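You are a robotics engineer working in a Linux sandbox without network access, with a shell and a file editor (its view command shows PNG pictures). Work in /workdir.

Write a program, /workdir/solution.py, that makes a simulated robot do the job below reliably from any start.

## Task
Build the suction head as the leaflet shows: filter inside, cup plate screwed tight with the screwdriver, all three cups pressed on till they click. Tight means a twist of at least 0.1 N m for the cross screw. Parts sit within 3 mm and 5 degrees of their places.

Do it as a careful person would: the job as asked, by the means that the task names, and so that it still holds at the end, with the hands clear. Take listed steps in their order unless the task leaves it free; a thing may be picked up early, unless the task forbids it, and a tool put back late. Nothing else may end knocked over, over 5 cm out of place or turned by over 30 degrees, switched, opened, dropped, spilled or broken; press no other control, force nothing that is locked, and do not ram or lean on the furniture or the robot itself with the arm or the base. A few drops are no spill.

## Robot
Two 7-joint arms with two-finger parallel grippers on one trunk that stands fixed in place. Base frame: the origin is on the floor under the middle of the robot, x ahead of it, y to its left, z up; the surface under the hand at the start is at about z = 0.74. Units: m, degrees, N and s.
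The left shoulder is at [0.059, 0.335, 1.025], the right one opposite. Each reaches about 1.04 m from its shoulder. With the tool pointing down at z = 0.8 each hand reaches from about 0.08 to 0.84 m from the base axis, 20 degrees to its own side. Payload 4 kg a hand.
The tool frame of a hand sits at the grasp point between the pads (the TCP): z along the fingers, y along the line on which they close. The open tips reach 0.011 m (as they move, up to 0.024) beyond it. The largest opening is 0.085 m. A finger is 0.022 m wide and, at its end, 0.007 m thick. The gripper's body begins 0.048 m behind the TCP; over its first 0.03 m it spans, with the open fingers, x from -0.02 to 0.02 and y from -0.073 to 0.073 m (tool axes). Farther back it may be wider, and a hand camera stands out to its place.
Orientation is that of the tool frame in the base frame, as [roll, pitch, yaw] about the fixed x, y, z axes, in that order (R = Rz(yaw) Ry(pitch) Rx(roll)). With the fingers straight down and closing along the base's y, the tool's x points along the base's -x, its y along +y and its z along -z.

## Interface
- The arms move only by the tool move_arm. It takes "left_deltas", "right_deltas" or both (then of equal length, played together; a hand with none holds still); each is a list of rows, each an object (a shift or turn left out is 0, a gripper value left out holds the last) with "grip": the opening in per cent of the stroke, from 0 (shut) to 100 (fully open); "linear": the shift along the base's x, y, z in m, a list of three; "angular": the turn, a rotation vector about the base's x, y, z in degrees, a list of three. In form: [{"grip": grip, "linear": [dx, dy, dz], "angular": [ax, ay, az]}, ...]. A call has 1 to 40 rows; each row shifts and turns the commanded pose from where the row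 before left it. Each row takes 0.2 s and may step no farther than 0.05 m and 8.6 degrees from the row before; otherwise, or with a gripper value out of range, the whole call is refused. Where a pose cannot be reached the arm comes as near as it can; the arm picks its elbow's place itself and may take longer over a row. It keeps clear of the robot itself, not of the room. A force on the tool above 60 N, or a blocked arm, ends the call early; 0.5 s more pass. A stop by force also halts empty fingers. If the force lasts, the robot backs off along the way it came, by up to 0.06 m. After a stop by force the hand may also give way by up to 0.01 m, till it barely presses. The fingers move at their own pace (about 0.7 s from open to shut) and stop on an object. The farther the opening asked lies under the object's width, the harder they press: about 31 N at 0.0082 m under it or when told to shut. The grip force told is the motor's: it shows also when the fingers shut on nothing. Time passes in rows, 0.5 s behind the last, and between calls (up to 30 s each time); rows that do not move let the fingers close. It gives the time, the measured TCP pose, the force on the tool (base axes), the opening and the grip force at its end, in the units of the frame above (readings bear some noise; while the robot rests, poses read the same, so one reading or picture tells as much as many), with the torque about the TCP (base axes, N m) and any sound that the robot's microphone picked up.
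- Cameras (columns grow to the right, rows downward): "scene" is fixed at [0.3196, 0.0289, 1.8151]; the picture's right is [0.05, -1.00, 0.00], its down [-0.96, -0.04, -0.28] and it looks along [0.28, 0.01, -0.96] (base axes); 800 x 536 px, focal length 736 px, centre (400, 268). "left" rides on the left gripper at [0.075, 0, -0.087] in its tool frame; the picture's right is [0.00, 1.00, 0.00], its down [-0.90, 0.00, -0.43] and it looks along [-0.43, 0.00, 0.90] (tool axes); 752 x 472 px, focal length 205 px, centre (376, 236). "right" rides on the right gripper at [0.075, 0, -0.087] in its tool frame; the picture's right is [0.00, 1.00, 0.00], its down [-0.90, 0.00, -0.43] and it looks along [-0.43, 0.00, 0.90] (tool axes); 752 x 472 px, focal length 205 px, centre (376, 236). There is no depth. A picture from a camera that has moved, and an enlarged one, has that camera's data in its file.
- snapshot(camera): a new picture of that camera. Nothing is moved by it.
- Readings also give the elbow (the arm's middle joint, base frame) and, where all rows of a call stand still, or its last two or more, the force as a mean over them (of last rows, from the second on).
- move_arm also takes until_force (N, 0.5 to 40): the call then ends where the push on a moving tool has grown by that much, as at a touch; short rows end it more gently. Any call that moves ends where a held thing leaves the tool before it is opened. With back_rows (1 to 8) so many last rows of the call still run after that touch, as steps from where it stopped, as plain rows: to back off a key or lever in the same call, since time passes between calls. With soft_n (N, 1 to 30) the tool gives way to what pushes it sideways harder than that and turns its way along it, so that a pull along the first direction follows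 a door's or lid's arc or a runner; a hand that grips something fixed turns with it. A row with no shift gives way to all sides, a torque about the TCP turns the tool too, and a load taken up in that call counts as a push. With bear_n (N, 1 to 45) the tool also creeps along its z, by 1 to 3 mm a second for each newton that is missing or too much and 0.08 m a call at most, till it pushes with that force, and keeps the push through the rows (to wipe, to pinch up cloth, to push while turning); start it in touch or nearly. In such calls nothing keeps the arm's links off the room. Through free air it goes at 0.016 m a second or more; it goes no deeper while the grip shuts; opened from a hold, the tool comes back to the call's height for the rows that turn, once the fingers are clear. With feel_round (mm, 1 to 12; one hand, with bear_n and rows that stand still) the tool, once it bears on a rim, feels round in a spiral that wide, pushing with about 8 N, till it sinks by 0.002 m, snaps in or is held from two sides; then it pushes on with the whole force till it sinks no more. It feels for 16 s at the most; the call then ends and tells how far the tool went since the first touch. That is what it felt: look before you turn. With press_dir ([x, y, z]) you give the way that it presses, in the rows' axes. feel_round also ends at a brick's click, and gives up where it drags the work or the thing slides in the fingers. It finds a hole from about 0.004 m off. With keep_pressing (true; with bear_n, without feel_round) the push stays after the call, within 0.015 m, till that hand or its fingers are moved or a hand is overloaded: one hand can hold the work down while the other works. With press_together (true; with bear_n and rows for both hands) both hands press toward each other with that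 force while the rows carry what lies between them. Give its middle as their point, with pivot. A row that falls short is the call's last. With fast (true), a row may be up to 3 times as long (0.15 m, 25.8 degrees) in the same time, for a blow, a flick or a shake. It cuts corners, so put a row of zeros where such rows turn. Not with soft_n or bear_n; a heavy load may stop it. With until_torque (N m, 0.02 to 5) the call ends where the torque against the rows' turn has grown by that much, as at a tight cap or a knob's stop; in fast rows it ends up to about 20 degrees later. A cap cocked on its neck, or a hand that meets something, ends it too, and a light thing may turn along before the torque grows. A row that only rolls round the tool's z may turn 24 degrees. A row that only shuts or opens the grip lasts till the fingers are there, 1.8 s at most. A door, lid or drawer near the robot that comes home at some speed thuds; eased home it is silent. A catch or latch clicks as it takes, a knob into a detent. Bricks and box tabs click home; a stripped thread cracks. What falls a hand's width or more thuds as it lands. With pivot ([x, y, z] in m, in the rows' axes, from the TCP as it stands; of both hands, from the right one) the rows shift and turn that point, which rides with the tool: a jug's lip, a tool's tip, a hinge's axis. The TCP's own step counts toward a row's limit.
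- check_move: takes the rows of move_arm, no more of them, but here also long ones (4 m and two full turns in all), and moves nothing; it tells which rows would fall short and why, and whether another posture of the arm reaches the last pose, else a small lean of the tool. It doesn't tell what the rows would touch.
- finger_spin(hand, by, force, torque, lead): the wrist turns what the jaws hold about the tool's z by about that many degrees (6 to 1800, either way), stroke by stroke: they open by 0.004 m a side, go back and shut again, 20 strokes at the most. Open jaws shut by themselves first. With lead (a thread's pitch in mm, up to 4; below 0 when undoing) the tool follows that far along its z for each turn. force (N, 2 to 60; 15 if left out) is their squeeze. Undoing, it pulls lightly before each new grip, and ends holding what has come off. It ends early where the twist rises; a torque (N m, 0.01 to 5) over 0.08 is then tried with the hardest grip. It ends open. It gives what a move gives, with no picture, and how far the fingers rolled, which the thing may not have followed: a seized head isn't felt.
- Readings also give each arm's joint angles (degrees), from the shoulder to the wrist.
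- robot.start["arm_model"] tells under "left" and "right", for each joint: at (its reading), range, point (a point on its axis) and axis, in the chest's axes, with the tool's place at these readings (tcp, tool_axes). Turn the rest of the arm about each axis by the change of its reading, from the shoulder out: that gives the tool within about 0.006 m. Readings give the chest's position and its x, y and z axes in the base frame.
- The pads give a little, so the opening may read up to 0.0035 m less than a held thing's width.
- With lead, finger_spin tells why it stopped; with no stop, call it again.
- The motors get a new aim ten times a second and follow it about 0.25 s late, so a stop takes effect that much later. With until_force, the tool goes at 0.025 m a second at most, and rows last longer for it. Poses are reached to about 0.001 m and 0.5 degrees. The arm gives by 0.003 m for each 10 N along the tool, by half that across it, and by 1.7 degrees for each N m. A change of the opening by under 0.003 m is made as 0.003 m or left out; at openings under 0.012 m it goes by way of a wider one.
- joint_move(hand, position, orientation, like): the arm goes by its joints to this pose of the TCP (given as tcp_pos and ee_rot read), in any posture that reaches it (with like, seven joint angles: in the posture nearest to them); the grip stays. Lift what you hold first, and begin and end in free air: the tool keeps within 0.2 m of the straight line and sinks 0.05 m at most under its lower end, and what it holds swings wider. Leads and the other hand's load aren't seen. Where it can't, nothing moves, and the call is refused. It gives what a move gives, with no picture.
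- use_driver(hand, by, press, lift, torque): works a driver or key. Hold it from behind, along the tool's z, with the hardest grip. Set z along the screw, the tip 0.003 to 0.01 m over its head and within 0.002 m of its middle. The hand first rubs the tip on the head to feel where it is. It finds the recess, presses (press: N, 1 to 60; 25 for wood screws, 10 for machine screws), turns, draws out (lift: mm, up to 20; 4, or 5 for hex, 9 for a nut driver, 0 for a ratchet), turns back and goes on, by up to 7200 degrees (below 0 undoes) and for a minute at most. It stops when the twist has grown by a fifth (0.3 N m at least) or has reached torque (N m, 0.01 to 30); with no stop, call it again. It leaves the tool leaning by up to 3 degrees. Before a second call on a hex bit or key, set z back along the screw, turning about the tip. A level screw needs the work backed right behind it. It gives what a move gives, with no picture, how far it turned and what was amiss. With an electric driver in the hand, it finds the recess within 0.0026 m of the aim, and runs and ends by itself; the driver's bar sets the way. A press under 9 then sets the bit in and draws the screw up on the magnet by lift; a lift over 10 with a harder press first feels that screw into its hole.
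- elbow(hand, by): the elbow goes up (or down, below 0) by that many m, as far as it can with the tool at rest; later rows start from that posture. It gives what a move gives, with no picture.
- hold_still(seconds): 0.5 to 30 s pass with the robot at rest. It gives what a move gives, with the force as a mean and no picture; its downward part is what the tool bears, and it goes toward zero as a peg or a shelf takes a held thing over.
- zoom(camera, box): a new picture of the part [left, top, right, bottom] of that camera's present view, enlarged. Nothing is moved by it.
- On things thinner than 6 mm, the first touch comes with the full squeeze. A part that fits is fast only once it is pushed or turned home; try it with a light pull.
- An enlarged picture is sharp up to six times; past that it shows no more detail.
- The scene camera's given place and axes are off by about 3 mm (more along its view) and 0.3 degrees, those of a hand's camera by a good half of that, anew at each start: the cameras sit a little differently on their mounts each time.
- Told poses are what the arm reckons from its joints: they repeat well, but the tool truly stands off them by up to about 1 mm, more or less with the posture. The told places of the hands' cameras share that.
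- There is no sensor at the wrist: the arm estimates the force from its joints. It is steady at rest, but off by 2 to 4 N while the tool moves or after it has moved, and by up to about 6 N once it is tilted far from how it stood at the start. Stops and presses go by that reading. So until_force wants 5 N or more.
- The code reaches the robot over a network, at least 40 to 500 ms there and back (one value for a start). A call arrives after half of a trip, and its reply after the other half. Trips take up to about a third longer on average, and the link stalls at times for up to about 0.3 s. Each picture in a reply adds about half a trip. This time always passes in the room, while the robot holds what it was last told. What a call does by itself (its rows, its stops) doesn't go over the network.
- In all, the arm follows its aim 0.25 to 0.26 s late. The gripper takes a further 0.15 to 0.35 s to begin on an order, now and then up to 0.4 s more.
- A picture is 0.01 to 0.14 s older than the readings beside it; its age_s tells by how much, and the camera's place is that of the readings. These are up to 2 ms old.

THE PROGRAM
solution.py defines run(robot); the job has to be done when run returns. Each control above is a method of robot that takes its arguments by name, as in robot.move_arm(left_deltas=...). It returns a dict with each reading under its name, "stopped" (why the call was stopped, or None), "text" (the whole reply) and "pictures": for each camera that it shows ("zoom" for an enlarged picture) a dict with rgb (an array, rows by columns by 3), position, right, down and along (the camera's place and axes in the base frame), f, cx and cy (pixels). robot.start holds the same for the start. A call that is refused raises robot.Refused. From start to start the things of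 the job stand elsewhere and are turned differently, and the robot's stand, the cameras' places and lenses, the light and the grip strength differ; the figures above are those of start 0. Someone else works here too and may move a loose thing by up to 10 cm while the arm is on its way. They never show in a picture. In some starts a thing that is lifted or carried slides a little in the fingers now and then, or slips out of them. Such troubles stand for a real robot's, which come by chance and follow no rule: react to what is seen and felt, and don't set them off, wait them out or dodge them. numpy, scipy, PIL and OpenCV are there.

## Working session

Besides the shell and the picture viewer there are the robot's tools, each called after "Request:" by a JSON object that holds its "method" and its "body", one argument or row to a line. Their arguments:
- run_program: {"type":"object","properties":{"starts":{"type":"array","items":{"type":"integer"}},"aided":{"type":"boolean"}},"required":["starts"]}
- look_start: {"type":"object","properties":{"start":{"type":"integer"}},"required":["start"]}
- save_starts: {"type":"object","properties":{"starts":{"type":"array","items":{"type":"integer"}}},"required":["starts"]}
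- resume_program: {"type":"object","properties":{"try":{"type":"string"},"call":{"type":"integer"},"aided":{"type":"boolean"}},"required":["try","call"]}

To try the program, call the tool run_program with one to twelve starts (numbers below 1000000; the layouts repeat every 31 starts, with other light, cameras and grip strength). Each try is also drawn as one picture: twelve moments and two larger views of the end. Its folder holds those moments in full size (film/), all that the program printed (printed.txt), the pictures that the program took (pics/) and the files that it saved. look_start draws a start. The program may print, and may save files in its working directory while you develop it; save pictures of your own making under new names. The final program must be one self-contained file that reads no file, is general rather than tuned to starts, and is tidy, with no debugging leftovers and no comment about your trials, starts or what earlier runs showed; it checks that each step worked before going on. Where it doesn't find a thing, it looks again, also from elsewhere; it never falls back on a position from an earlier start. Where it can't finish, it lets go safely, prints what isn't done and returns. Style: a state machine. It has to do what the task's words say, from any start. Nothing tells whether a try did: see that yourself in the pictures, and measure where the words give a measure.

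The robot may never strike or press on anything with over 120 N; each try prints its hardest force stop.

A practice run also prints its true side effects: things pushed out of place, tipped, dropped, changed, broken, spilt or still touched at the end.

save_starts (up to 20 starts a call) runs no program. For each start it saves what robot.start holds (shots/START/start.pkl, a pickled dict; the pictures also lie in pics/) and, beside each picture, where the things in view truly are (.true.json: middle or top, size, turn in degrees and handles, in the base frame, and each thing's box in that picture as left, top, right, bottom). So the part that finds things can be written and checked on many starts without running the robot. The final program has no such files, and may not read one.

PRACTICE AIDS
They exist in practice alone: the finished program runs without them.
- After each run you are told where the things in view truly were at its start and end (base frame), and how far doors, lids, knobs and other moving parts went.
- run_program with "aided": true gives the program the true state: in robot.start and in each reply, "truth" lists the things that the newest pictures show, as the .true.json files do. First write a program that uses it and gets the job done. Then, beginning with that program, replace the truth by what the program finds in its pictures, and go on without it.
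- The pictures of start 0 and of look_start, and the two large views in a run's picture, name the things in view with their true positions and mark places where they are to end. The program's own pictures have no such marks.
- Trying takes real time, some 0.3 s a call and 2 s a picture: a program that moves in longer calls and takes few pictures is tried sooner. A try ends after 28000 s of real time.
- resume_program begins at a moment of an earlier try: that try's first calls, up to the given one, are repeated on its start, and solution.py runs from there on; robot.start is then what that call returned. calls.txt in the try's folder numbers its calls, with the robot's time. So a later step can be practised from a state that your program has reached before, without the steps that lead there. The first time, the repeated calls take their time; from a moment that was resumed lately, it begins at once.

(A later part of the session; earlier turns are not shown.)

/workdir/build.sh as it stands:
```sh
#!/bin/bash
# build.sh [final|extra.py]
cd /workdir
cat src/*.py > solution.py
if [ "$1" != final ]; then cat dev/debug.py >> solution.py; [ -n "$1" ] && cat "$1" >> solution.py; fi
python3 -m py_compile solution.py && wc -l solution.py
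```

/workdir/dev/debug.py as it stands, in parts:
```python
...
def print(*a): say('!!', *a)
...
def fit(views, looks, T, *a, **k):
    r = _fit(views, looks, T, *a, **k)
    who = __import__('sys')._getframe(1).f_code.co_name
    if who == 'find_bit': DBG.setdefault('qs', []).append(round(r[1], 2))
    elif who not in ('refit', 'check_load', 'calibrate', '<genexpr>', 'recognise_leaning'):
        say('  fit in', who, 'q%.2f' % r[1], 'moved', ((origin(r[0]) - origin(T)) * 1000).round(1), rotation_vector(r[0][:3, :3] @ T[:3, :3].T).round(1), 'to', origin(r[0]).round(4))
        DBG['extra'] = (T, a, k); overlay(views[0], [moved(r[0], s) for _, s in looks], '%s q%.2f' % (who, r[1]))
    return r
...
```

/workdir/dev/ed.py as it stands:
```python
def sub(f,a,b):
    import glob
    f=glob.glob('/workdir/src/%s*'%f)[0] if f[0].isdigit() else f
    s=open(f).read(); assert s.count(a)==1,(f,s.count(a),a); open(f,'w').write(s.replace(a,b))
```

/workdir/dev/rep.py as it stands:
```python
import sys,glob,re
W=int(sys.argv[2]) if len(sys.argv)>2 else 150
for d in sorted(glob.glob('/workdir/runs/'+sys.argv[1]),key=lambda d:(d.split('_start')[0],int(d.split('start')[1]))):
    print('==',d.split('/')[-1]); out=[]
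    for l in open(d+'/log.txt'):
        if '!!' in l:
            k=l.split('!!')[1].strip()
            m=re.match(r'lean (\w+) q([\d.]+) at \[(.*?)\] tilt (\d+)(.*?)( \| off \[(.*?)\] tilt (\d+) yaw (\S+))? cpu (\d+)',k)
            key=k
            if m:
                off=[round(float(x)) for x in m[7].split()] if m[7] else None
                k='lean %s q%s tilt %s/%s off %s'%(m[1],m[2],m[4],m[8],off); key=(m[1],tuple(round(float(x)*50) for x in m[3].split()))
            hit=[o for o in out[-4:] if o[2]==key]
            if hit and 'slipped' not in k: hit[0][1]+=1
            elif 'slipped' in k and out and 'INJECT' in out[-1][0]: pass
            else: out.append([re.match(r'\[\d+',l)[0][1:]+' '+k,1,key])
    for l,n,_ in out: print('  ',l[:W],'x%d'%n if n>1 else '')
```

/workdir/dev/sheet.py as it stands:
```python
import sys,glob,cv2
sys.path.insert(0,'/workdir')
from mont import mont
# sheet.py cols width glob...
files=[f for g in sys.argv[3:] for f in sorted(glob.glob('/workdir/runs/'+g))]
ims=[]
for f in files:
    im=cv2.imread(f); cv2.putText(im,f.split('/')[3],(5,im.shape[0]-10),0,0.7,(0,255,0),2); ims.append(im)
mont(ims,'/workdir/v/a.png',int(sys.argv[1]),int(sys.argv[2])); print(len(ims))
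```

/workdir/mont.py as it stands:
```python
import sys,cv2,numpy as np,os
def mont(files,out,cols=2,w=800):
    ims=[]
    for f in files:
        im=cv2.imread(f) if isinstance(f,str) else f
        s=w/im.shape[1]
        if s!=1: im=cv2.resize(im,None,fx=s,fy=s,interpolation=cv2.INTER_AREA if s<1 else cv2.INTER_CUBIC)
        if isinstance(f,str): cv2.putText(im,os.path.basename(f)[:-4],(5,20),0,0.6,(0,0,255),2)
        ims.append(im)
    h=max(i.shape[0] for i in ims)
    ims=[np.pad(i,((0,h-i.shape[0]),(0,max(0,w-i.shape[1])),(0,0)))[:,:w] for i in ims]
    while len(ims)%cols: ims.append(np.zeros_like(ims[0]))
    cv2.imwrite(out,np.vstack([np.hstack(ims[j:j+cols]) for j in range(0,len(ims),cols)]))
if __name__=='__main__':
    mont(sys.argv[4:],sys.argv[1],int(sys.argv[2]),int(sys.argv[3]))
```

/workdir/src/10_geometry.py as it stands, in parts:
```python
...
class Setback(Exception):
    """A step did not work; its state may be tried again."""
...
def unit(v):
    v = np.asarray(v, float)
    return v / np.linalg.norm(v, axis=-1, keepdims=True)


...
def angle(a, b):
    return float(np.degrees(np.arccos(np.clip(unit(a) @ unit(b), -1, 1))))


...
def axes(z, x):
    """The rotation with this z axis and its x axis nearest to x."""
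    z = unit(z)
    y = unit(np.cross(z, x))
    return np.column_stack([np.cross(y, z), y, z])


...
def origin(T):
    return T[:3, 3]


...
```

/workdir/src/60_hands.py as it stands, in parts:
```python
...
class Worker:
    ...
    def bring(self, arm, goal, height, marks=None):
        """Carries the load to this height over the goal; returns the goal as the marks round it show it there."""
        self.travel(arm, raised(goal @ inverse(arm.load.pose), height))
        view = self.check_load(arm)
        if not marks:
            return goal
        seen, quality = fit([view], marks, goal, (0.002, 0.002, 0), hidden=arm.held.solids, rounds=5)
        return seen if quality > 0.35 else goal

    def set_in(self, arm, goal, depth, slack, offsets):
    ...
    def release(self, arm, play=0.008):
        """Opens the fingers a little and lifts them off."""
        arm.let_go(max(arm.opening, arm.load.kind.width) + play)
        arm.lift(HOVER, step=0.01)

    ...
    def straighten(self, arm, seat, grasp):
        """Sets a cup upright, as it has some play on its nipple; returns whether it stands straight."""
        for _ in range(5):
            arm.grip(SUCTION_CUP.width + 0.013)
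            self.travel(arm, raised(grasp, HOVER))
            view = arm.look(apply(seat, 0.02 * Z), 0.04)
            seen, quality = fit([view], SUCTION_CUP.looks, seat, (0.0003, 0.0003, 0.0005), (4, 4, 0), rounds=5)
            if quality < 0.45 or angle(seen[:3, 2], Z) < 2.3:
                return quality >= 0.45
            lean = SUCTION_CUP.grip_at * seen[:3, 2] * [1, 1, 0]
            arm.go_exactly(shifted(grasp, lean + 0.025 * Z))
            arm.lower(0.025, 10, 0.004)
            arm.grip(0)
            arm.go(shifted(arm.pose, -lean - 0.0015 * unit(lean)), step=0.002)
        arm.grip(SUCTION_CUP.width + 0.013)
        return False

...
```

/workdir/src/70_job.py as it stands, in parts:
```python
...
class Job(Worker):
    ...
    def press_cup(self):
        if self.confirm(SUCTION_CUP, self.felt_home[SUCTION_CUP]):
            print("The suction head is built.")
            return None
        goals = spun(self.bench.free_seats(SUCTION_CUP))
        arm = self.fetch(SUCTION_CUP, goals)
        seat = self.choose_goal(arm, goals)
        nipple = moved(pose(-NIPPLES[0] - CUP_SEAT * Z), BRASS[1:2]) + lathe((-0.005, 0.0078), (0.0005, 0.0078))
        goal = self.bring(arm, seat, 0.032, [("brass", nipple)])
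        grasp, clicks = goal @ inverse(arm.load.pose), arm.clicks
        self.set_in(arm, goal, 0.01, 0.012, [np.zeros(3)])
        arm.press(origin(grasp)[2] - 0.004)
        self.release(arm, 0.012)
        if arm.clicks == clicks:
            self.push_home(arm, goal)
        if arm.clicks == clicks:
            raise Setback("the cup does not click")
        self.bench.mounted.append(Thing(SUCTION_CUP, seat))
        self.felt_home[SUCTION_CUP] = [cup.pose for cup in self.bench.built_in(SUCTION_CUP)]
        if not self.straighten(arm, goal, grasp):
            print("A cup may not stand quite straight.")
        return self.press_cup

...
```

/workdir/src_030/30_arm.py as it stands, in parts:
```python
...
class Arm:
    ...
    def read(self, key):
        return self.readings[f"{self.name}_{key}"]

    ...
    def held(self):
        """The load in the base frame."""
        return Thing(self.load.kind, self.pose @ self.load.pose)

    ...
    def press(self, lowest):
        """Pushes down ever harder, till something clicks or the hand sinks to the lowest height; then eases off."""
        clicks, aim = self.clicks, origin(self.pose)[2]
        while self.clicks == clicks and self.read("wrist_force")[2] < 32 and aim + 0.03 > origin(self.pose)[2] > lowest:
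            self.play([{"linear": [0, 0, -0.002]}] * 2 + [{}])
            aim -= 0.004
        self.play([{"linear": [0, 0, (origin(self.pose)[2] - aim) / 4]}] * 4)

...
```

```bash
cd /workdir && python3 dev/rep.py '033_start15' 200; grep -v "check_move" runs/033_start15/log.txt | cut -c1-170 | sed -n 1,150p
```

```text
== 033_start15
   1054 lean cup q0.63 tilt 75/76 off [1, -1, 0] 
   1069 lean screwdriver q0.50 tilt 87/65 off [3, -2, 0] 
   1543 press_cup: the cup does not click 
   1565 lean cup q0.43 tilt 87/87 off [1, 0, 0] x11
   1610 A cup may not stand quite straight. 
   1618 press_cup: there is no way to take the cup x21
   1682 lean cup q0.20 tilt 124/87 off [-1, 2, -4] x11
   2097 Not done: 1 x cup not in place. 
[1038 0s] STATE tighten
[1038 0s] STATE take_driver
[1040 0s]   see(scene) cup q0.72 at [ 0.6094 -0.1525  0.7568] tilt 76 | off [0.4 0.5 0.8] tilt 76 yaw -98.0
[1041 0s]   see(scene) screwdriver q0.51 at [0.5095 0.0114 0.7548] tilt 87
[1054 2330s]   !! lean cup q0.63 at [ 0.6096 -0.1539  0.7564] tilt 75 | off [ 0.6 -0.9  0.4] tilt 76 yaw -98.0 cpu 10
[1069 2370s]   !! lean screwdriver q0.50 at [0.5087 0.0106 0.7548] tilt 87 | off [ 2.7 -2.4 -0.2] tilt 65 yaw -127.0 cpu 16
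[1076 2402s]   see(hand) screwdriver q0.45 at [0.5095 0.0112 0.7548] tilt 87 | off [ 3.5 -1.8 -0.2] tilt 65 yaw -127.0
[1076 2402s]  grasp screwdriver right [ 0.5006 -0.0021  0.7708] yaw -124 lean 0@-180 open 0.022 cost -1.5
[1089 2426s]   closed 0.0059 off [0.3 0.  0.8] q [9.2, 64.0, -56.1, 82.2, 56.2, 64.2, -19.1]
[1098 2445s]   fit in hand_over q0.58 moved [1.1 0.3 0.1] [ 0.4 -0.4  0.4] to [0.4213 0.0187 0.8835]
[1108 2467s] STATE tighten
[1118 2493s]   bit [ -1.    0.5 158. ] q [0.65] lean 1 [28.2, 53.4, 8.7, 28.0, -7.0, 97.8, -123.4]
[1122 2499s]   fit in find_head q0.69 moved [ 1.3 -0.1  0. ] [0. 0. 0.] to [0.652  0.0746 0.815 ]
[1128 2512s]   bit [ -0.8   0.4 158. ] q [0.67] lean 1 [28.1, 53.5, 8.9, 27.8, -7.2, 97.9, -123.3]
[1132 2522s]    touch [-0.6  0.1 -1.9]
[1134 2531s]    twist 270 8.2 False [-1.9  1.  -3.9] [-1.7, 3.1, 8.7] j7 137.2
[1144 2557s]   bit [ -0.7   0.9 158.1] q [0.66] lean 1 [26.4, 54.1, 1.1, 26.5, -0.7, 98.6, -125.2]
[1148 2568s]    touch [-0.4  0.3 -3.8]
[1150 2577s]    twist 270 8.2 False [-2.   1.5 -4.4] [-3.3, 3.4, 10.8] j7 135.5
[1160 2602s]   bit [ -0.8   0.7 158.2] q [0.69] lean 1 [25.3, 54.4, -3.7, 26.1, 3.2, 98.9, -126.3]
[1163 2612s]    touch [-0.2  0.1 -4.4]
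[1165 2620s]    twist 270 8.2 False [-1.9  1.6 -5.3] [-1.9, 2.1, 9.3] j7 134.2
[1175 2646s]   bit [ -1.    0.6 158.4] q [0.7] lean 1 [24.2, 54.4, -9.8, 26.5, 8.4, 98.5, -127.9]
[1179 2658s]    touch [-0.7 -0.  -5.4]
[1181 2667s]    twist 270 8.2 False [-1.6  1.3 -6.3] [-2.9, 3.8, 8.9] j7 133.8
[1191 2693s]   bit [ -1.    0.8 158.4] q [0.64, 0.7] lean 1 [23.2, 55.0, -13.9, 25.8, 11.6, 99.1, -128.8]
[1195 2704s]    touch [-0.7  0.1 -6.1]
[1197 2714s]    twist 270 8.2 False [-1.5  1.4 -6.7] [-2.0, 3.8, 9.9] j7 132.5
[1207 2740s]   bit [ -1.    0.4 158.2] q [0.68] lean 1 [22.8, 55.4, -16.6, 25.2, 14.0, 99.7, -129.3]
[1210 2750s]    touch [-1.  -0.2 -6.4]
[1212 2759s]    twist 270 8.2 False [-1.5  1.  -7.4] [-2.3, 2.3, 7.9] j7 132.1
[1222 2786s]   bit [ -0.9   0.5 158.3] q [0.69] lean 1 [22.6, 55.1, -17.8, 26.0, 15.3, 99.1, -129.6]
[1226 2798s]    touch [-1.   0.1 -7.5]
[1229 2819s]    twist 270 3.0 False [-1.9  0.9 -8.2] [-2.1, 3.0, 7.8] j7 131.4
[1239 2846s]   bit [ -0.9   0.9 158.4] q [0.69] lean 1 [22.6, 54.9, -17.0, 26.4, 14.3, 98.9, -129.7]
[1243 2858s]    touch [-0.6  0.  -8.3]
[1246 2888s]    twist 270 3.0 False [-1.7  1.1 -9.1] [-3.1, 0.9, 10.1] j7 131.8
[1256 2914s]   bit [ -1.2   1.4 158.4] q [0.62, 0.66] lean 1 [22.3, 55.6, -19.5, 25.1, 16.5, 100.0, -130.2]
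[1259 2924s]    touch [-0.1  0.  -9.2]
[1260 2931s]    stop: stopped in row 26 (left hand): the torque grew by the amount asked; the commanded pose is now the measured one
[1260 2931s]    twist 270 3.0 True [-1.8 -1.1 -9.3] [0.0, 1.4, 2.0] j7 -56.7
[1261 2933s]    stop: stopped in row 3 (left hand): the torque grew by the amount asked; the commanded pose is now the measured one
[1261 2933s]    twist 24 2.0 True [-1.8 -1.3 -9.3] [0.2, 1.0, 0.4] j7 -53.5
[1263 2937s] STATE tighten
[1269 2950s]   bit [ -1.1   1.3 158.5] q [0.66] lean 2 [21.5, 53.7, -19.6, 29.2, 16.0, 97.1, -124.6]
[1273 2957s]   fit in find_head q0.69 moved [1.6 0.1 0. ] [0. 0. 0.] to [0.6517 0.0047 0.815 ]
[1279 2970s]   bit [ -1.2   1.2 158.7] q [0.7] lean 2 [21.7, 53.4, -18.3, 29.8, 14.9, 96.6, -124.9]
[1283 2980s]    touch [-0.2 -0.5 -2.2]
[1285 2990s]    twist 270 8.2 False [-1.3  1.2 -3.9] [-0.7, 2.1, 8.2] j7 137.7
[1295 3016s]   bit [ -1.2   1.2 158.8] q [0.7] lean 2 [23.1, 52.9, -12.8, 30.0, 10.3, 96.2, -123.2]
[1298 3025s]    touch [-0.3 -0.2 -3.7]
[1300 3035s]    twist 270 8.2 False [-1.3  1.2 -4.7] [-1.7, 2.1, 9.3] j7 138.9
[1310 3061s]   bit [ -0.9   1.6 158.9] q [0.66] lean 2 [24.0, 52.9, -8.6, 29.4, 7.0, 96.6, -122.3]
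[1314 3072s]    touch [-0.2 -0.1 -4.3]
[1316 3081s]    twist 270 8.2 False [-1.5  1.5 -5.3] [-1.8, 2.7, 9.2] j7 140.0
[1325 3105s]   bit [ -0.9   1.3 159. ] q [0.69] lean 2 [25.2, 52.9, -3.4, 29.1, 2.7, 96.9, -121.0]
[1329 3117s]    touch [-0.3 -0.2 -5.2]
[1331 3126s]    twist 270 8.2 False [-1.4  1.2 -5.9] [-1.0, 2.0, 9.1] j7 139.6
[1341 3152s]   bit [ -1.2   1.5 159.4] q [0.7] lean 2 [25.5, 52.8, -1.7, 29.3, 1.1, 96.8, -120.0]
[1344 3162s]    touch [-0.4 -0.2 -5.8]
[1346 3172s]    twist 270 8.2 False [-1.1  1.2 -6.8] [-0.6, 2.7, 8.8] j7 139.9
[1356 3198s]   bit [ -1.2   1.3 159.8] q [0.69] lean 2 [26.2, 52.1, 0.3, 30.5, -0.2, 95.8, -119.6]
[1360 3210s]    touch [-0.2 -0.3 -6.8]
[1362 3218s]    twist 270 8.2 False [-1.4  1.  -7.8] [-3.0, 1.2, 7.5] j7 140.3
[1371 3243s]   bit [ -1.3   1.1 159.7] q [0.72] lean 2 [26.1, 52.2, -0.3, 30.2, 0.4, 96.1, -120.0]
[1375 3255s]    touch [-0.3 -0.4 -7.3]
[1378 3276s]    twist 270 3.0 False [-0.9  1.2 -8.1] [-4.9, 1.2, 8.9] j7 139.7
[1388 3302s]   bit [ -0.7   1.1 160.1] q [0.68] lean 2 [26.0, 52.1, 0.4, 30.4, -0.5, 96.0, -119.8]
[1391 3312s]    touch [-0.4 -0.1 -8.4]
[1394 3334s]    twist 270 3.0 False [-1.2  1.1 -9.1] [-3.0, 1.7, 8.9] j7 140.0
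[1404 3361s]   bit [ -0.5   1.2 160.2] q [0.67] lean 2 [26.3, 52.1, 1.2, 30.4, -1.0, 96.0, -119.7]
[1407 3371s]    touch [-0.4 -0.1 -9.1]
[1408 3377s]    stop: stopped in row 18 (left hand): the torque grew by the amount asked; the commanded pose is now the measured one
[1408 3377s]    twist 270 3.0 True [-1.1 -1.  -9.1] [2.0, 1.5, 1.7] j7 -72.9
[1409 3378s]    stop: stopped in row 3 (left hand): the torque grew by the amount asked; the commanded pose is now the measured one
[1409 3378s]    twist 24 2.0 True [-1.  -0.8 -9.1] [0.5, 0.3, 1.2] j7 -70.9
[1411 3383s] STATE return_driver
[1418 3398s]   fit in hand_over q0.50 moved [-0.   0.4  1.1] [-0.1 -0.1  0.1] to [0.4191 0.0176 0.8836]
[1437 3444s]  put down [ 0.5356 -0.235   0.8213] yaw -74 lean 0@132
[1441 3448s]   see(scene) cup q0.72 at [ 0.6094 -0.1525  0.7568] tilt 76 | off [0.4 0.5 0.8] tilt 76 yaw -98.0
[1442 3448s]   see(scene) screwdriver q0.57 at [ 0.5316 -0.2178  0.7548] tilt 87
[1442 3448s] STATE press_cup
[1445 3448s]   see(scene) cup q0.72 at [ 0.6094 -0.1525  0.7568] tilt 76 | off [0.4 0.5 0.8] tilt 76 yaw -98.0
[1450 3463s]   see(hand) cup q0.72 at [ 0.5289 -0.0498  0.758 ] tilt 0 | off [-0.1  0.2  0. ] tilt 0 yaw 65.0
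[1450 3463s]  grasp cup left [ 0.5289 -0.0498  0.7791] yaw 90 lean 0@-180 open 0.055 cost -3.0
[1463 3488s]   closed 0.0259 off [ 0.6 -0.6  3.2] q [23.5, 59.6, -33.8, 68.7, 33.5, 60.8, 29.8]
[1469 3500s]   load cup q0.62 at [0.6797 0.0896 0.8749] tilt 1 | off [-0.3 -0.4 -0.1] tilt 1 yaw 152.0 moved [-0.2  0.6  3.1] [-0.  -1.1  0.2] open 0.0257
[1469 3500s]   fit in bring q0.69 moved [-0.3 -0.1  0. ] [0. 0. 0.] to [0.6795 0.0896 0.828 ]
[1469 3500s]  set_in [0.6792 0.0902 0.8701] yaw 180 lean 1@-180 q [15.8, 57.9, -17.3, 41.4, 14.9, 81.8, -26.7]
[1475 3513s]    poke True [ 0.3 -0.3  6.6] [1.3, 1.5, 3.1]
[1480 3521s]     ['heard: snap']
[1481 3523s]    press 1 3.0 [4.0, 0.8, 1.9] [0.6811 0.089  0.827 ]
[1488 3533s]   fit in straighten q0.70 moved [0.2 0.1 0.7] [0.6 1.8 0. ] to [0.6797 0.0896 0.8287]
[1488 3533s] STATE press_cup
[1491 3539s]   fit in confirm q0.78 moved [ 1.3 -0.4  0. ] [0. 0. 0.] to [0.6811 0.0893 0.828 ]
[1493 3539s]   see(scene) cup q0.72 at [ 0.6094 -0.1525  0.7568] tilt 76 | off [0.4 0.5 0.8] tilt 76 yaw -98.0
[1498 3550s]   see(hand) cup q0.49 at [ 0.6099 -0.1539  0.7568] tilt 75 | off [ 0.9 -0.9  0.8] tilt 76 yaw -98.0
[1498 3550s]  grasp cup right [ 0.5977 -0.1565  0.7683] yaw -168 lean 0@-180 open 0.055 cost -1.9
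[1511 3575s]   closed 0.0248 off [-0.3 -0.1  0.5] q [-4.5, 60.7, -45.0, 78.6, 45.5, 59.5, -37.0]
[1518 3593s]   load cup q0.43 at [ 0.6791 -0.0109  0.8761] tilt 1 | off [ 0.1 -1.9 -0.9] tilt 1 yaw 111.0 moved [ 1.7 -0.2 -0.2] [ 0.1 -0.1  0.4] open 0.0248
[1518 3593s]   fit in bring q0.46 moved [-1.6 -4.6  0. ] [0. 0. 0.] to [ 0.6774 -0.0154  0.828 ]
[1518 3593s]  set_in [ 0.6754 -0.0221  0.8625] yaw 75 lean 75@-105 q [-30.4, 87.2, -74.0, 84.9, -3.4, 20.3, -85.5]
[1524 3604s]    poke True [ 0.4  0.1 10.3] [0.8, -1.7, 0.9]
[1531 3616s]    press 0 14.1 [1.9, -1.4, 1.9] [ 0.6789 -0.0149  0.8381]
[1532 3618s]     ['heard: thud']
[1541 3639s]    press 0 -4.2 [0.1, -1.3, 0.8] None
[1543 3643s] !! press_cup: the cup does not click
[1547 3647s] STATE press_cup
[1550 3655s]   fit in confirm q0.78 moved [ 1.3 -0.4  0. ] [0. 0. 0.] to [0.6811 0.0893 0.828 ]
[1552 3655s]   see(scene) cup q0.68 at [ 0.6435 -0.0303  0.7568] tilt 87 | off [ 1.5  0.7 -1.2] tilt 87 yaw 18.0
[1565 3688s]   !! lean cup q0.43 at [ 0.6429 -0.031   0.7584] tilt 87 | off [0.9 0.  0.4] tilt 87 yaw 18.0 cpu 11
[1570 3709s]   see(hand) cup q0.52 at [ 0.7667 -0.2679  0.7568] tilt 77 | off [-0.3  0.1  0.8] tilt 78 yaw -88.0
[1570 3709s]  grasp cup right [ 0.7779 -0.2689  0.7677] yaw -5 lean 10@175 open 0.055 cost -0.2
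[1583 3734s]   closed 0.0265 off [ 0.1 -0.2  0.3] q [-11.2, 75.7, -58.5, 48.0, 63.8, 69.7, 143.7]
[1591 3760s]   load cup q0.45 at [ 0.679  -0.0124  0.8775] tilt 4 | off [-0.  -0.4 -0.5] tilt 2 yaw 21.0 moved [ 0.7 -0.2 -0.2] [0.3 3.8 0.3] open 0.0397
[1591 3760s]   fit in bring q0.48 moved [-1.3 -2.5  0. ] [0. 0. 0.] to [ 0.6776 -0.0133  0.828 ]
[1591 3760s]  set_in [ 0.6754 -0.0209  0.8597] yaw 75 lean 91@-105 q [-30.7, 91.8, -68.6, 83.9, -39.8, 27.3, -46.3]
[1597 3772s]    poke True [0.4 0.7 7.9] [1.3, -1.1, 0.6]
[1602 3780s]     ['heard: snap']
[1603 3781s]    press 1 4.8 [4.5, 0.9, 2.2] [ 0.6782 -0.0123  0.8288]
[1610 3792s]   fit in straighten q0.42 moved [ 0.5  0.9 -0.2] [ 1.5 -0.6  0. ] to [ 0.6782 -0.0124  0.8278]
[1610 3792s] !! A cup may not stand quite straight.
[1610 3792s] STATE press_cup
[1614 3804s]   fit in confirm q0.78 moved [ 1.2 -0.3  0. ] [0. 0. 0.] to [0.681  0.0893 0.828 ]
[1614 3804s]   fit in confirm q0.77 moved [-0.8 -1.9  0. ] [0. 0. 0.] to [ 0.6782 -0.0127  0.828 ]
[1618 3804s] !! press_cup: there is no way to take the cup
[1620 3804s] STATE press_cup
[1621 3804s]   fit in confirm q0.78 moved [ 1.2 -0.3  0. ] [0. 0. 0.] to [0.681  0.0893 0.828 ]
[1621 3804s]   fit in confirm q0.77 moved [-0.8 -1.9  0. ] [0. 0. 0.] to [ 0.6782 -0.0127  0.828 ]
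[1623 3804s]   see(scene) cup q0.68 at [ 0.6435 -0.0303  0.7568] tilt 87 | off [ 1.5  0.7 -1.2] tilt 87 yaw 18.0
[1636 3842s]   !! lean cup q0.21 at [ 0.6443 -0.0321  0.7655] tilt 117 | off [ 2.3 -1.1  7.5] tilt 87 yaw 18.0 cpu 9
[1641 3858s] !! press_cup: there is no way to take the cup
[1643 3858s] STATE press_cup
[1644 3858s]   fit in confirm q0.78 moved [ 1.2 -0.3  0. ] [0. 0. 0.] to [0.681  0.0893 0.828 ]
[1644 3858s]   fit in confirm q0.77 moved [-0.8 -1.9  0. ] [0. 0. 0.] to [ 0.6782 -0.0126  0.828 ]
[1646 3858s]   see(scene) cup q0.68 at [ 0.6435 -0.0303  0.7568] tilt 87 | off [ 1.5  0.7 -1.2] tilt 87 yaw 18.0
[1659 3893s]   !! lean cup q0.21 at [ 0.6441 -0.0322  0.7657] tilt 118 | off [ 2.1 -1.2  7.7] tilt 87 yaw 18.0 cpu 9
[1664 3909s] !! press_cup: there is no way to take the cup
[1666 3909s] STATE press_cup
[1667 3909s]   fit in confirm q0.78 moved [ 1.2 -0.3  0. ] [0. 0. 0.] to [0.681  0.0893 0.828 ]
[1667 3909s]   fit in confirm q0.77 moved [-0.8 -1.9  0. ] [0. 0. 0.] to [ 0.6782 -0.0126  0.828 ]
[1669 3909s]   see(scene) cup q0.68 at [ 0.6435 -0.0303  0.7568] tilt 87 | off [ 1.5  0.7 -1.2] tilt 87 yaw 18.0
[1682 3944s]   !! lean cup q0.20 at [ 0.6413 -0.0291  0.7542] tilt 124 | off [-0.7  1.9 -3.8] tilt 87 yaw 18.0 cpu 10
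[1687 3960s] !! press_cup: there is no way to take the cup
[1689 3960s] STATE press_cup
[1690 3960s]   fit in confirm q0.78 moved [ 1.2 -0.3  0. ] [0. 0. 0.] to [0.681  0.0893 0.828 ]
[1690 3960s]   fit in confirm q0.77 moved [-0.8 -1.9  0. ] [0. 0. 0.] to [ 0.6782 -0.0126  0.828 ]
[1692 3960s]   see(scene) cup q0.68 at [ 0.6435 -0.0303  0.7568] tilt 87 | off [ 1.5  0.7 -1.2] tilt 87 yaw 18.0
[1705 3996s]   !! lean cup q0.22 at [ 0.6442 -0.032   0.7655] tilt 118 | off [ 2.2 -1.   7.5] tilt 87 yaw 18.0 cpu 9
[1710 4011s] !! press_cup: there is no way to take the cup
```

View /workdir/runs/033_start15/film.png

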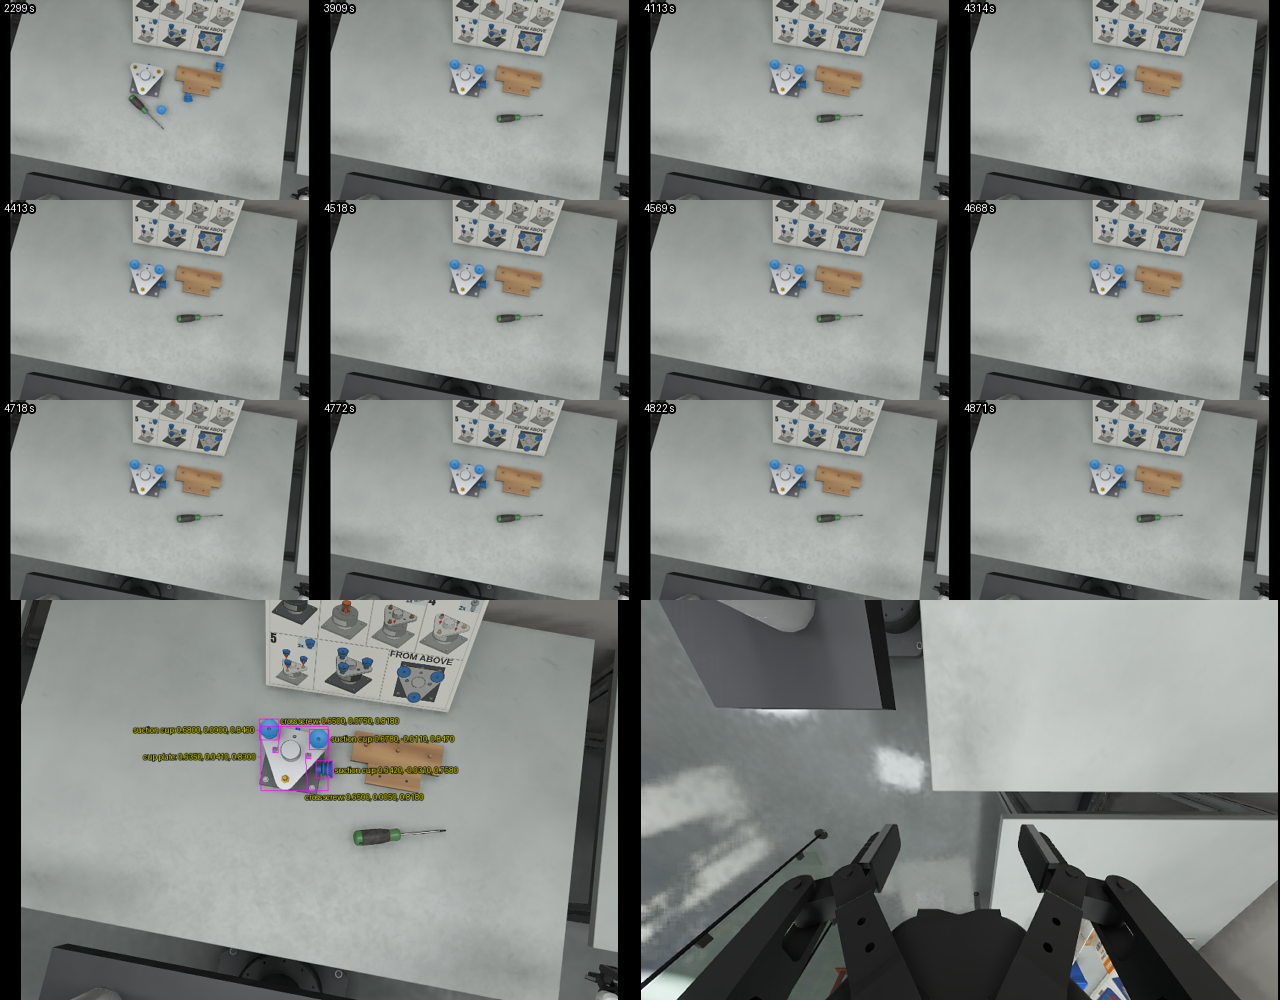

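```bash
cd /workdir && ls runs/033_start15/dbg | grep -E "bring|load_cup|straighten" | grep jpg; python3 dev/sheet.py 3 660 '033_start15/dbg/*load_cup*.jpg' '033_start15/dbg/*bring*.jpg' '033_start15/dbg/*straighten*.jpg'
```

```text
038_load_cup.jpg
039_bring.jpg
040_straighten.jpg
044_load_cup.jpg
045_bring.jpg
052_load_cup.jpg
053_bring.jpg
054_straighten.jpg
8
```

View /workdir/v/a.png

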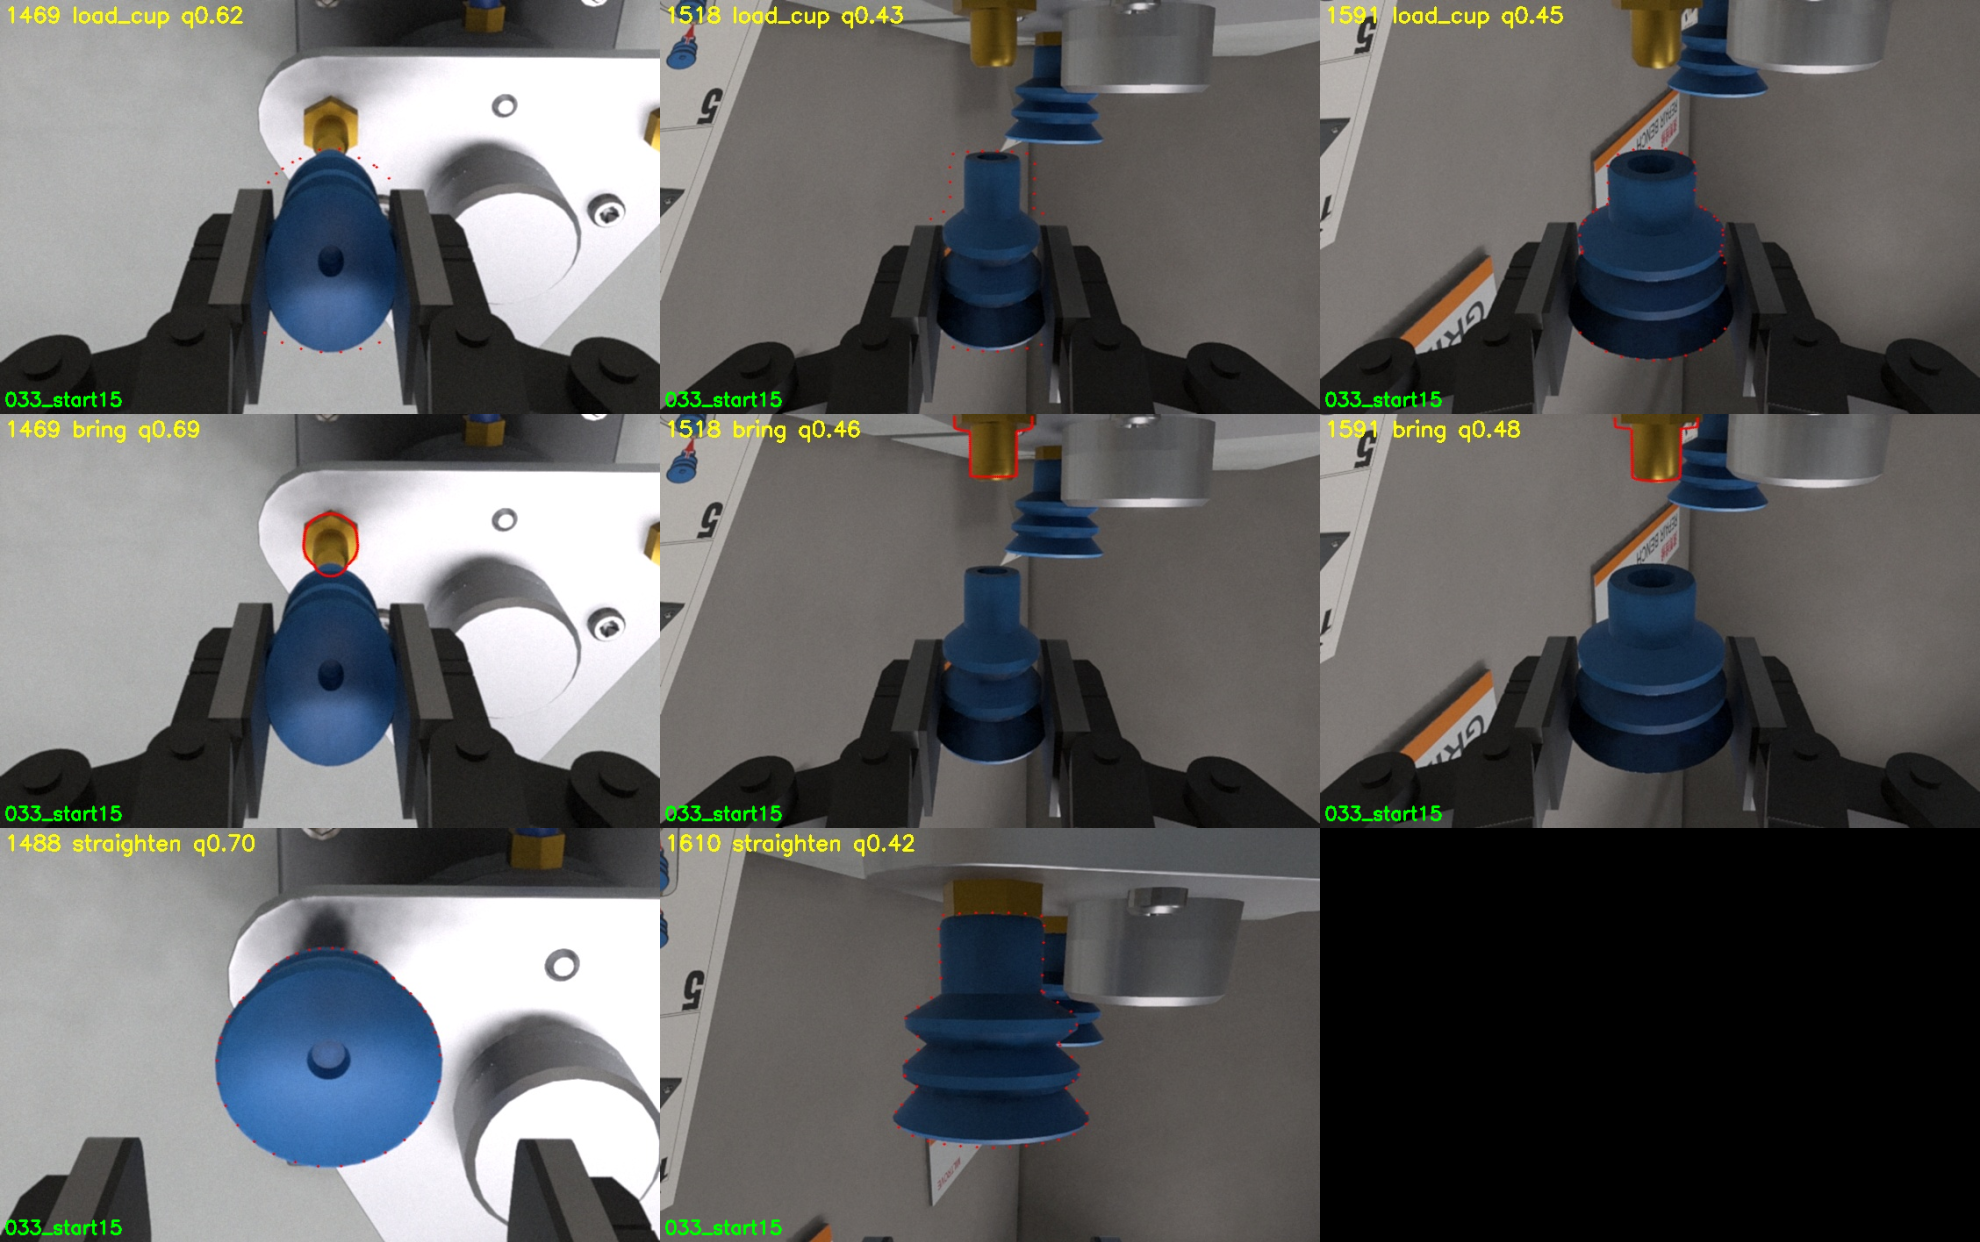

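```bash
cd /workdir && python3 - <<'E'
import glob,re
for f in sorted(glob.glob('runs/0[23]*/log.txt')):
    L=open(f).read().split('\n'); st=None
    for i,l in enumerate(L):
        if 'STATE' in l: st=l.split()[-1]
        if st=='press_cup' and 'poke' in l:
            br=[x for x in L[max(0,i-4):i] if 'fit in bring' in x]; si=[x for x in L[max(0,i-4):i] if 'set_in' in x]; pr=[x for x in L[i:i+4] if ' press ' in x]
            print(f.split('/')[1], re.search(r'poke \w+ \[(.*?)\]',l)[1].split(), br and re.search(r'q[\d.]+ moved \[.*?\]',br[0])[0], si and re.search(r'lean \d+',si[0])[0], pr and pr[0].split('press')[1][:12])
E
```

```text
025_start10 ['-0.6', '-0.9', '6.2'] q0.63 moved [-0.4 -0.6  0. ] lean 1  14 False [-
025_start10 ['0.5', '-0.3', '5.8'] q0.63 moved [-0.6  0.3  0. ] lean 9  14 False [-
025_start10 ['-0.3', '-0.7', '7.8'] q0.59 moved [0.3 1.1 0. ] lean 8  14 False [-
025_start3 ['0.1', '0.2', '6.8'] q0.70 moved [-0.1  0.2  0. ] lean 2  14 False [-
025_start3 ['0.1', '-0.3', '8.1'] q0.52 moved [1.2 0.5 0. ] lean 10  14 False [-
025_start3 ['0.1', '-0.', '9.1'] q0.50 moved [1.4 1.3 0. ] lean 11  14 False [-
029_start0 ['-0.1', '-0.2', '7.7'] q0.63 moved [-0.7  1.1  0. ] lean 2  1 4.4 [3.1,
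029_start0 ['0.1', '0.5', '6.2'] q0.64 moved [0.7 1.1 0. ] lean 2  1 3.0 [0.8,
029_start0 ['-0.3', '0.', '7.1'] q0.57 moved [0.3 1.5 0. ] lean 1  2 3.8 [3.8,
029_start1 ['-0.4', '-0.1', '7.6'] q0.62 moved [0.2 0.7 0. ] lean 1  1 3.9 [1.2,
029_start1 ['-0.2', '-0.1', '7.2'] q0.64 moved [0.1 0.6 0. ] lean 2  2 4.0 [-0.3
029_start1 ['-0.2', '-0.1', '6.1'] q0.57 moved [0.5 0.6 0. ] lean 1  3 3.9 [1.3,
029_start4 ['-0.1', '-0.3', '6.7'] q0.61 moved [-0.5  0.8  0. ] lean 2  1 3.9 [0.3,
029_start4 ['-0.1', '0.6', '6.8'] q0.65 moved [-0.1 -0.2  0. ] lean 1  2 3.1 [-0.2
029_start4 ['0.4', '0.', '6.7'] q0.52 moved [ 0.6 -1.7  0. ] lean 11  1 4.8 [5.4,
029_start7 ['-0.2', '-0.4', '7.1'] q0.54 moved [-1.7 -1.9  0. ] lean 2  1 4.0 [4.4,
029_start7 ['-0.', '0.3', '11.7'] q0.37 moved [-0.4  2.4  0. ] lean 79  2 5.8 [4.8,
029_start7 ['0.2', '0.6', '10.6'] q0.00 moved [0. 0. 0.] lean 20  2 -2.4 [4.6
030_start5 ['0.4', '0.2', '7.2'] q0.52 moved [1.  1.2 0. ] lean 66  1 2.8 [-0.6
030_start5 ['0.1', '-0.1', '7.7'] q0.60 moved [-1.4 -1.6  0. ] lean 10  1 3.5 [2.4,
030_start5 ['0.2', '0.6', '8.1'] q0.00 moved [0. 0. 0.] lean 18  2 6.0 [2.4,
030_start8 ['0.4', '0.5', '5.'] q0.66 moved [ 0.7 -1.2  0. ] lean 2  1 1.6 [1.5,
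030_start8 ['0.1', '0.2', '7.4'] q0.66 moved [ 0.2 -1.5  0. ] lean 2  2 3.1 [1.2,
030_start8 ['-0.6', '0.', '8.'] q0.00 moved [0. 0. 0.] lean 21  3 4.3 [-0.7
033_start15 ['0.3', '-0.3', '6.6'] q0.69 moved [-0.3 -0.1  0. ] lean 1  1 3.0 [4.0,
033_start15 ['0.4', '0.1', '10.3'] q0.46 moved [-1.6 -4.6  0. ] lean 75  0 14.1 [1.9
033_start15 ['0.4', '0.7', '7.9'] q0.48 moved [-1.3 -2.5  0. ] lean 91  1 4.8 [4.5,
```

```bash
cd /workdir && grep -n -A14 "poke True \[ 0.2  0.6 10.6\]" runs/029_start7/log.txt | cut -c1-200;  grep -B8 "poke True \[ 0.2  0.6 10.6\]" runs/029_start7/log.txt | cut -c1-200; ls runs/029_start7/dbg | grep -E "load_cup|bring" | grep jpg | tail -4; ls runs/030_start5/dbg runs/030_start8/dbg | grep -E "load_cup|bring" | grep jpg | tail -30
```

```text
190:[788 1719s]    poke True [ 0.2  0.6 10.6] [0.3, -2.3, 0.4]
191-[801 1739s]    press 2 -2.4 [4.6, 0.3, 1.3] [0.6792 0.1419 0.8216]
192-[813 1759s]     ['heard: snap']
193-[814 1761s]    press 3 12.1 [1.7, -2.3, 0.8] None
194-[820 1768s]   fit in straighten q0.68 moved [-0.1 -0.3  1.6] [ 0.1 -0.2 -0. ] to [0.6792 0.1398 0.8296]
195-[820 1768s] STATE press_cup
196-[823 1774s]   fit in confirm q0.80 moved [ 0.2 -0.2  0. ] [0. 0. 0.] to [0.5921 0.0903 0.828 ]
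197-[823 1774s]   fit in confirm q0.79 moved [ 0.5 -0.1  0. ] [0. 0. 0.] to [0.679  0.0396 0.828 ]
198-[823 1774s]   fit in confirm q0.78 moved [0.7 0.7 0. ] [0. 0. 0.] to [0.68   0.1408 0.828 ]
199-[823 1774s] !! The suction head is built.
200-[823 1774s] cpu 36
[758 1662s]   fit in confirm q0.80 moved [ 0.2 -0.2  0. ] [0. 0. 0.] to [0.5921 0.0903 0.828 ]
[758 1662s]   fit in confirm q0.79 moved [ 0.4 -0.1  0. ] [0. 0. 0.] to [0.679  0.0395 0.828 ]
[764 1673s]   see(hand) cup q0.78 at [ 0.6892 -0.1677  0.77  ] tilt 0 | off [ 0.2 -0.7  0. ] tilt 0 yaw -178.0
[764 1673s]  grasp cup right [ 0.6892 -0.1705  0.7906] yaw -90 lean 20@-90 open 0.055 cost 0.3
[777 1698s]   closed 0.0273 off [ 0.8 -0.6  0.7] q [-8.7, 63.5, -32.7, 60.6, 10.5, 57.8, 78.1]
[782 1708s]   load cup q0.69 at [0.6797 0.1388 0.8785] tilt 1 | off [-1.3 -1.2  0.5] tilt 1 yaw 121.0 moved [-0.1  0.8 -0.8] [ 0.1 -0.6 -1.6] open 0.0395
[782 1708s]   fit in bring q0.00 moved [0. 0. 0.] [0. 0. 0.] to [0.6792 0.1401 0.828 ]
[782 1708s]  set_in [0.6766 0.1395 0.8655] yaw -152 lean 20@-150 q [35.9, 59.5, -7.9, 40.0, 11.2, 61.4, -13.1]
[788 1719s]    poke True [ 0.2  0.6 10.6] [0.3, -2.3, 0.4]
077_load_cup.jpg
078_bring.jpg
085_load_cup.jpg
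086_bring.jpg
024_bring.jpg
053_bring.jpg
059_bring.jpg
080_load_cup.jpg
081_bring.jpg
085_load_cup.jpg
086_bring.jpg
095_load_cup.jpg
096_bring.jpg
016_bring.jpg
027_bring.jpg
047_bring.jpg
073_load_cup.jpg
074_bring.jpg
079_load_cup.jpg
080_bring.jpg
085_load_cup.jpg
086_bring.jpg
```

```bash
cd /workdir && python3 - <<'E'
exec(open('/workdir/dev/ed.py').read())
sub('60', """        seen, quality = fit([view], marks, goal, (0.002, 0.002, 0), hidden=arm.held.solids, rounds=5)
        return seen if quality > 0.35 else goal
""", """        sight = unit(origin(goal) - view.position)
        seen, quality = fit([view], marks, goal, (0.002 * sight[2] ** 2, 0.002, 0), frame=axes(Z, sight),
                            hidden=arm.held.solids, rounds=5)
        return seen if quality > 0.35 else goal
""")
sub('60', """            if quality < 0.45 or angle(seen[:3, 2], Z) < 2.3:
                return quality >= 0.45
""", """            if quality < 0.35 or angle(seen[:3, 2], Z) < 2.3:
                return quality >= 0.35
""")
sub('70', """        arm.press(origin(grasp)[2] - 0.004)
        self.release(arm, 0.012)
""", """        arm.press(origin(grasp)[2] - 0.004)
        if arm.clicks == clicks and origin(arm.pose)[2] > origin(grasp)[2] + 0.005:
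            raise Setback("the cup does not go onto the nipple")
        self.release(arm, 0.012)
""")
E
./build.sh; cp -r src src_034
```

```text
2025 solution.py
```

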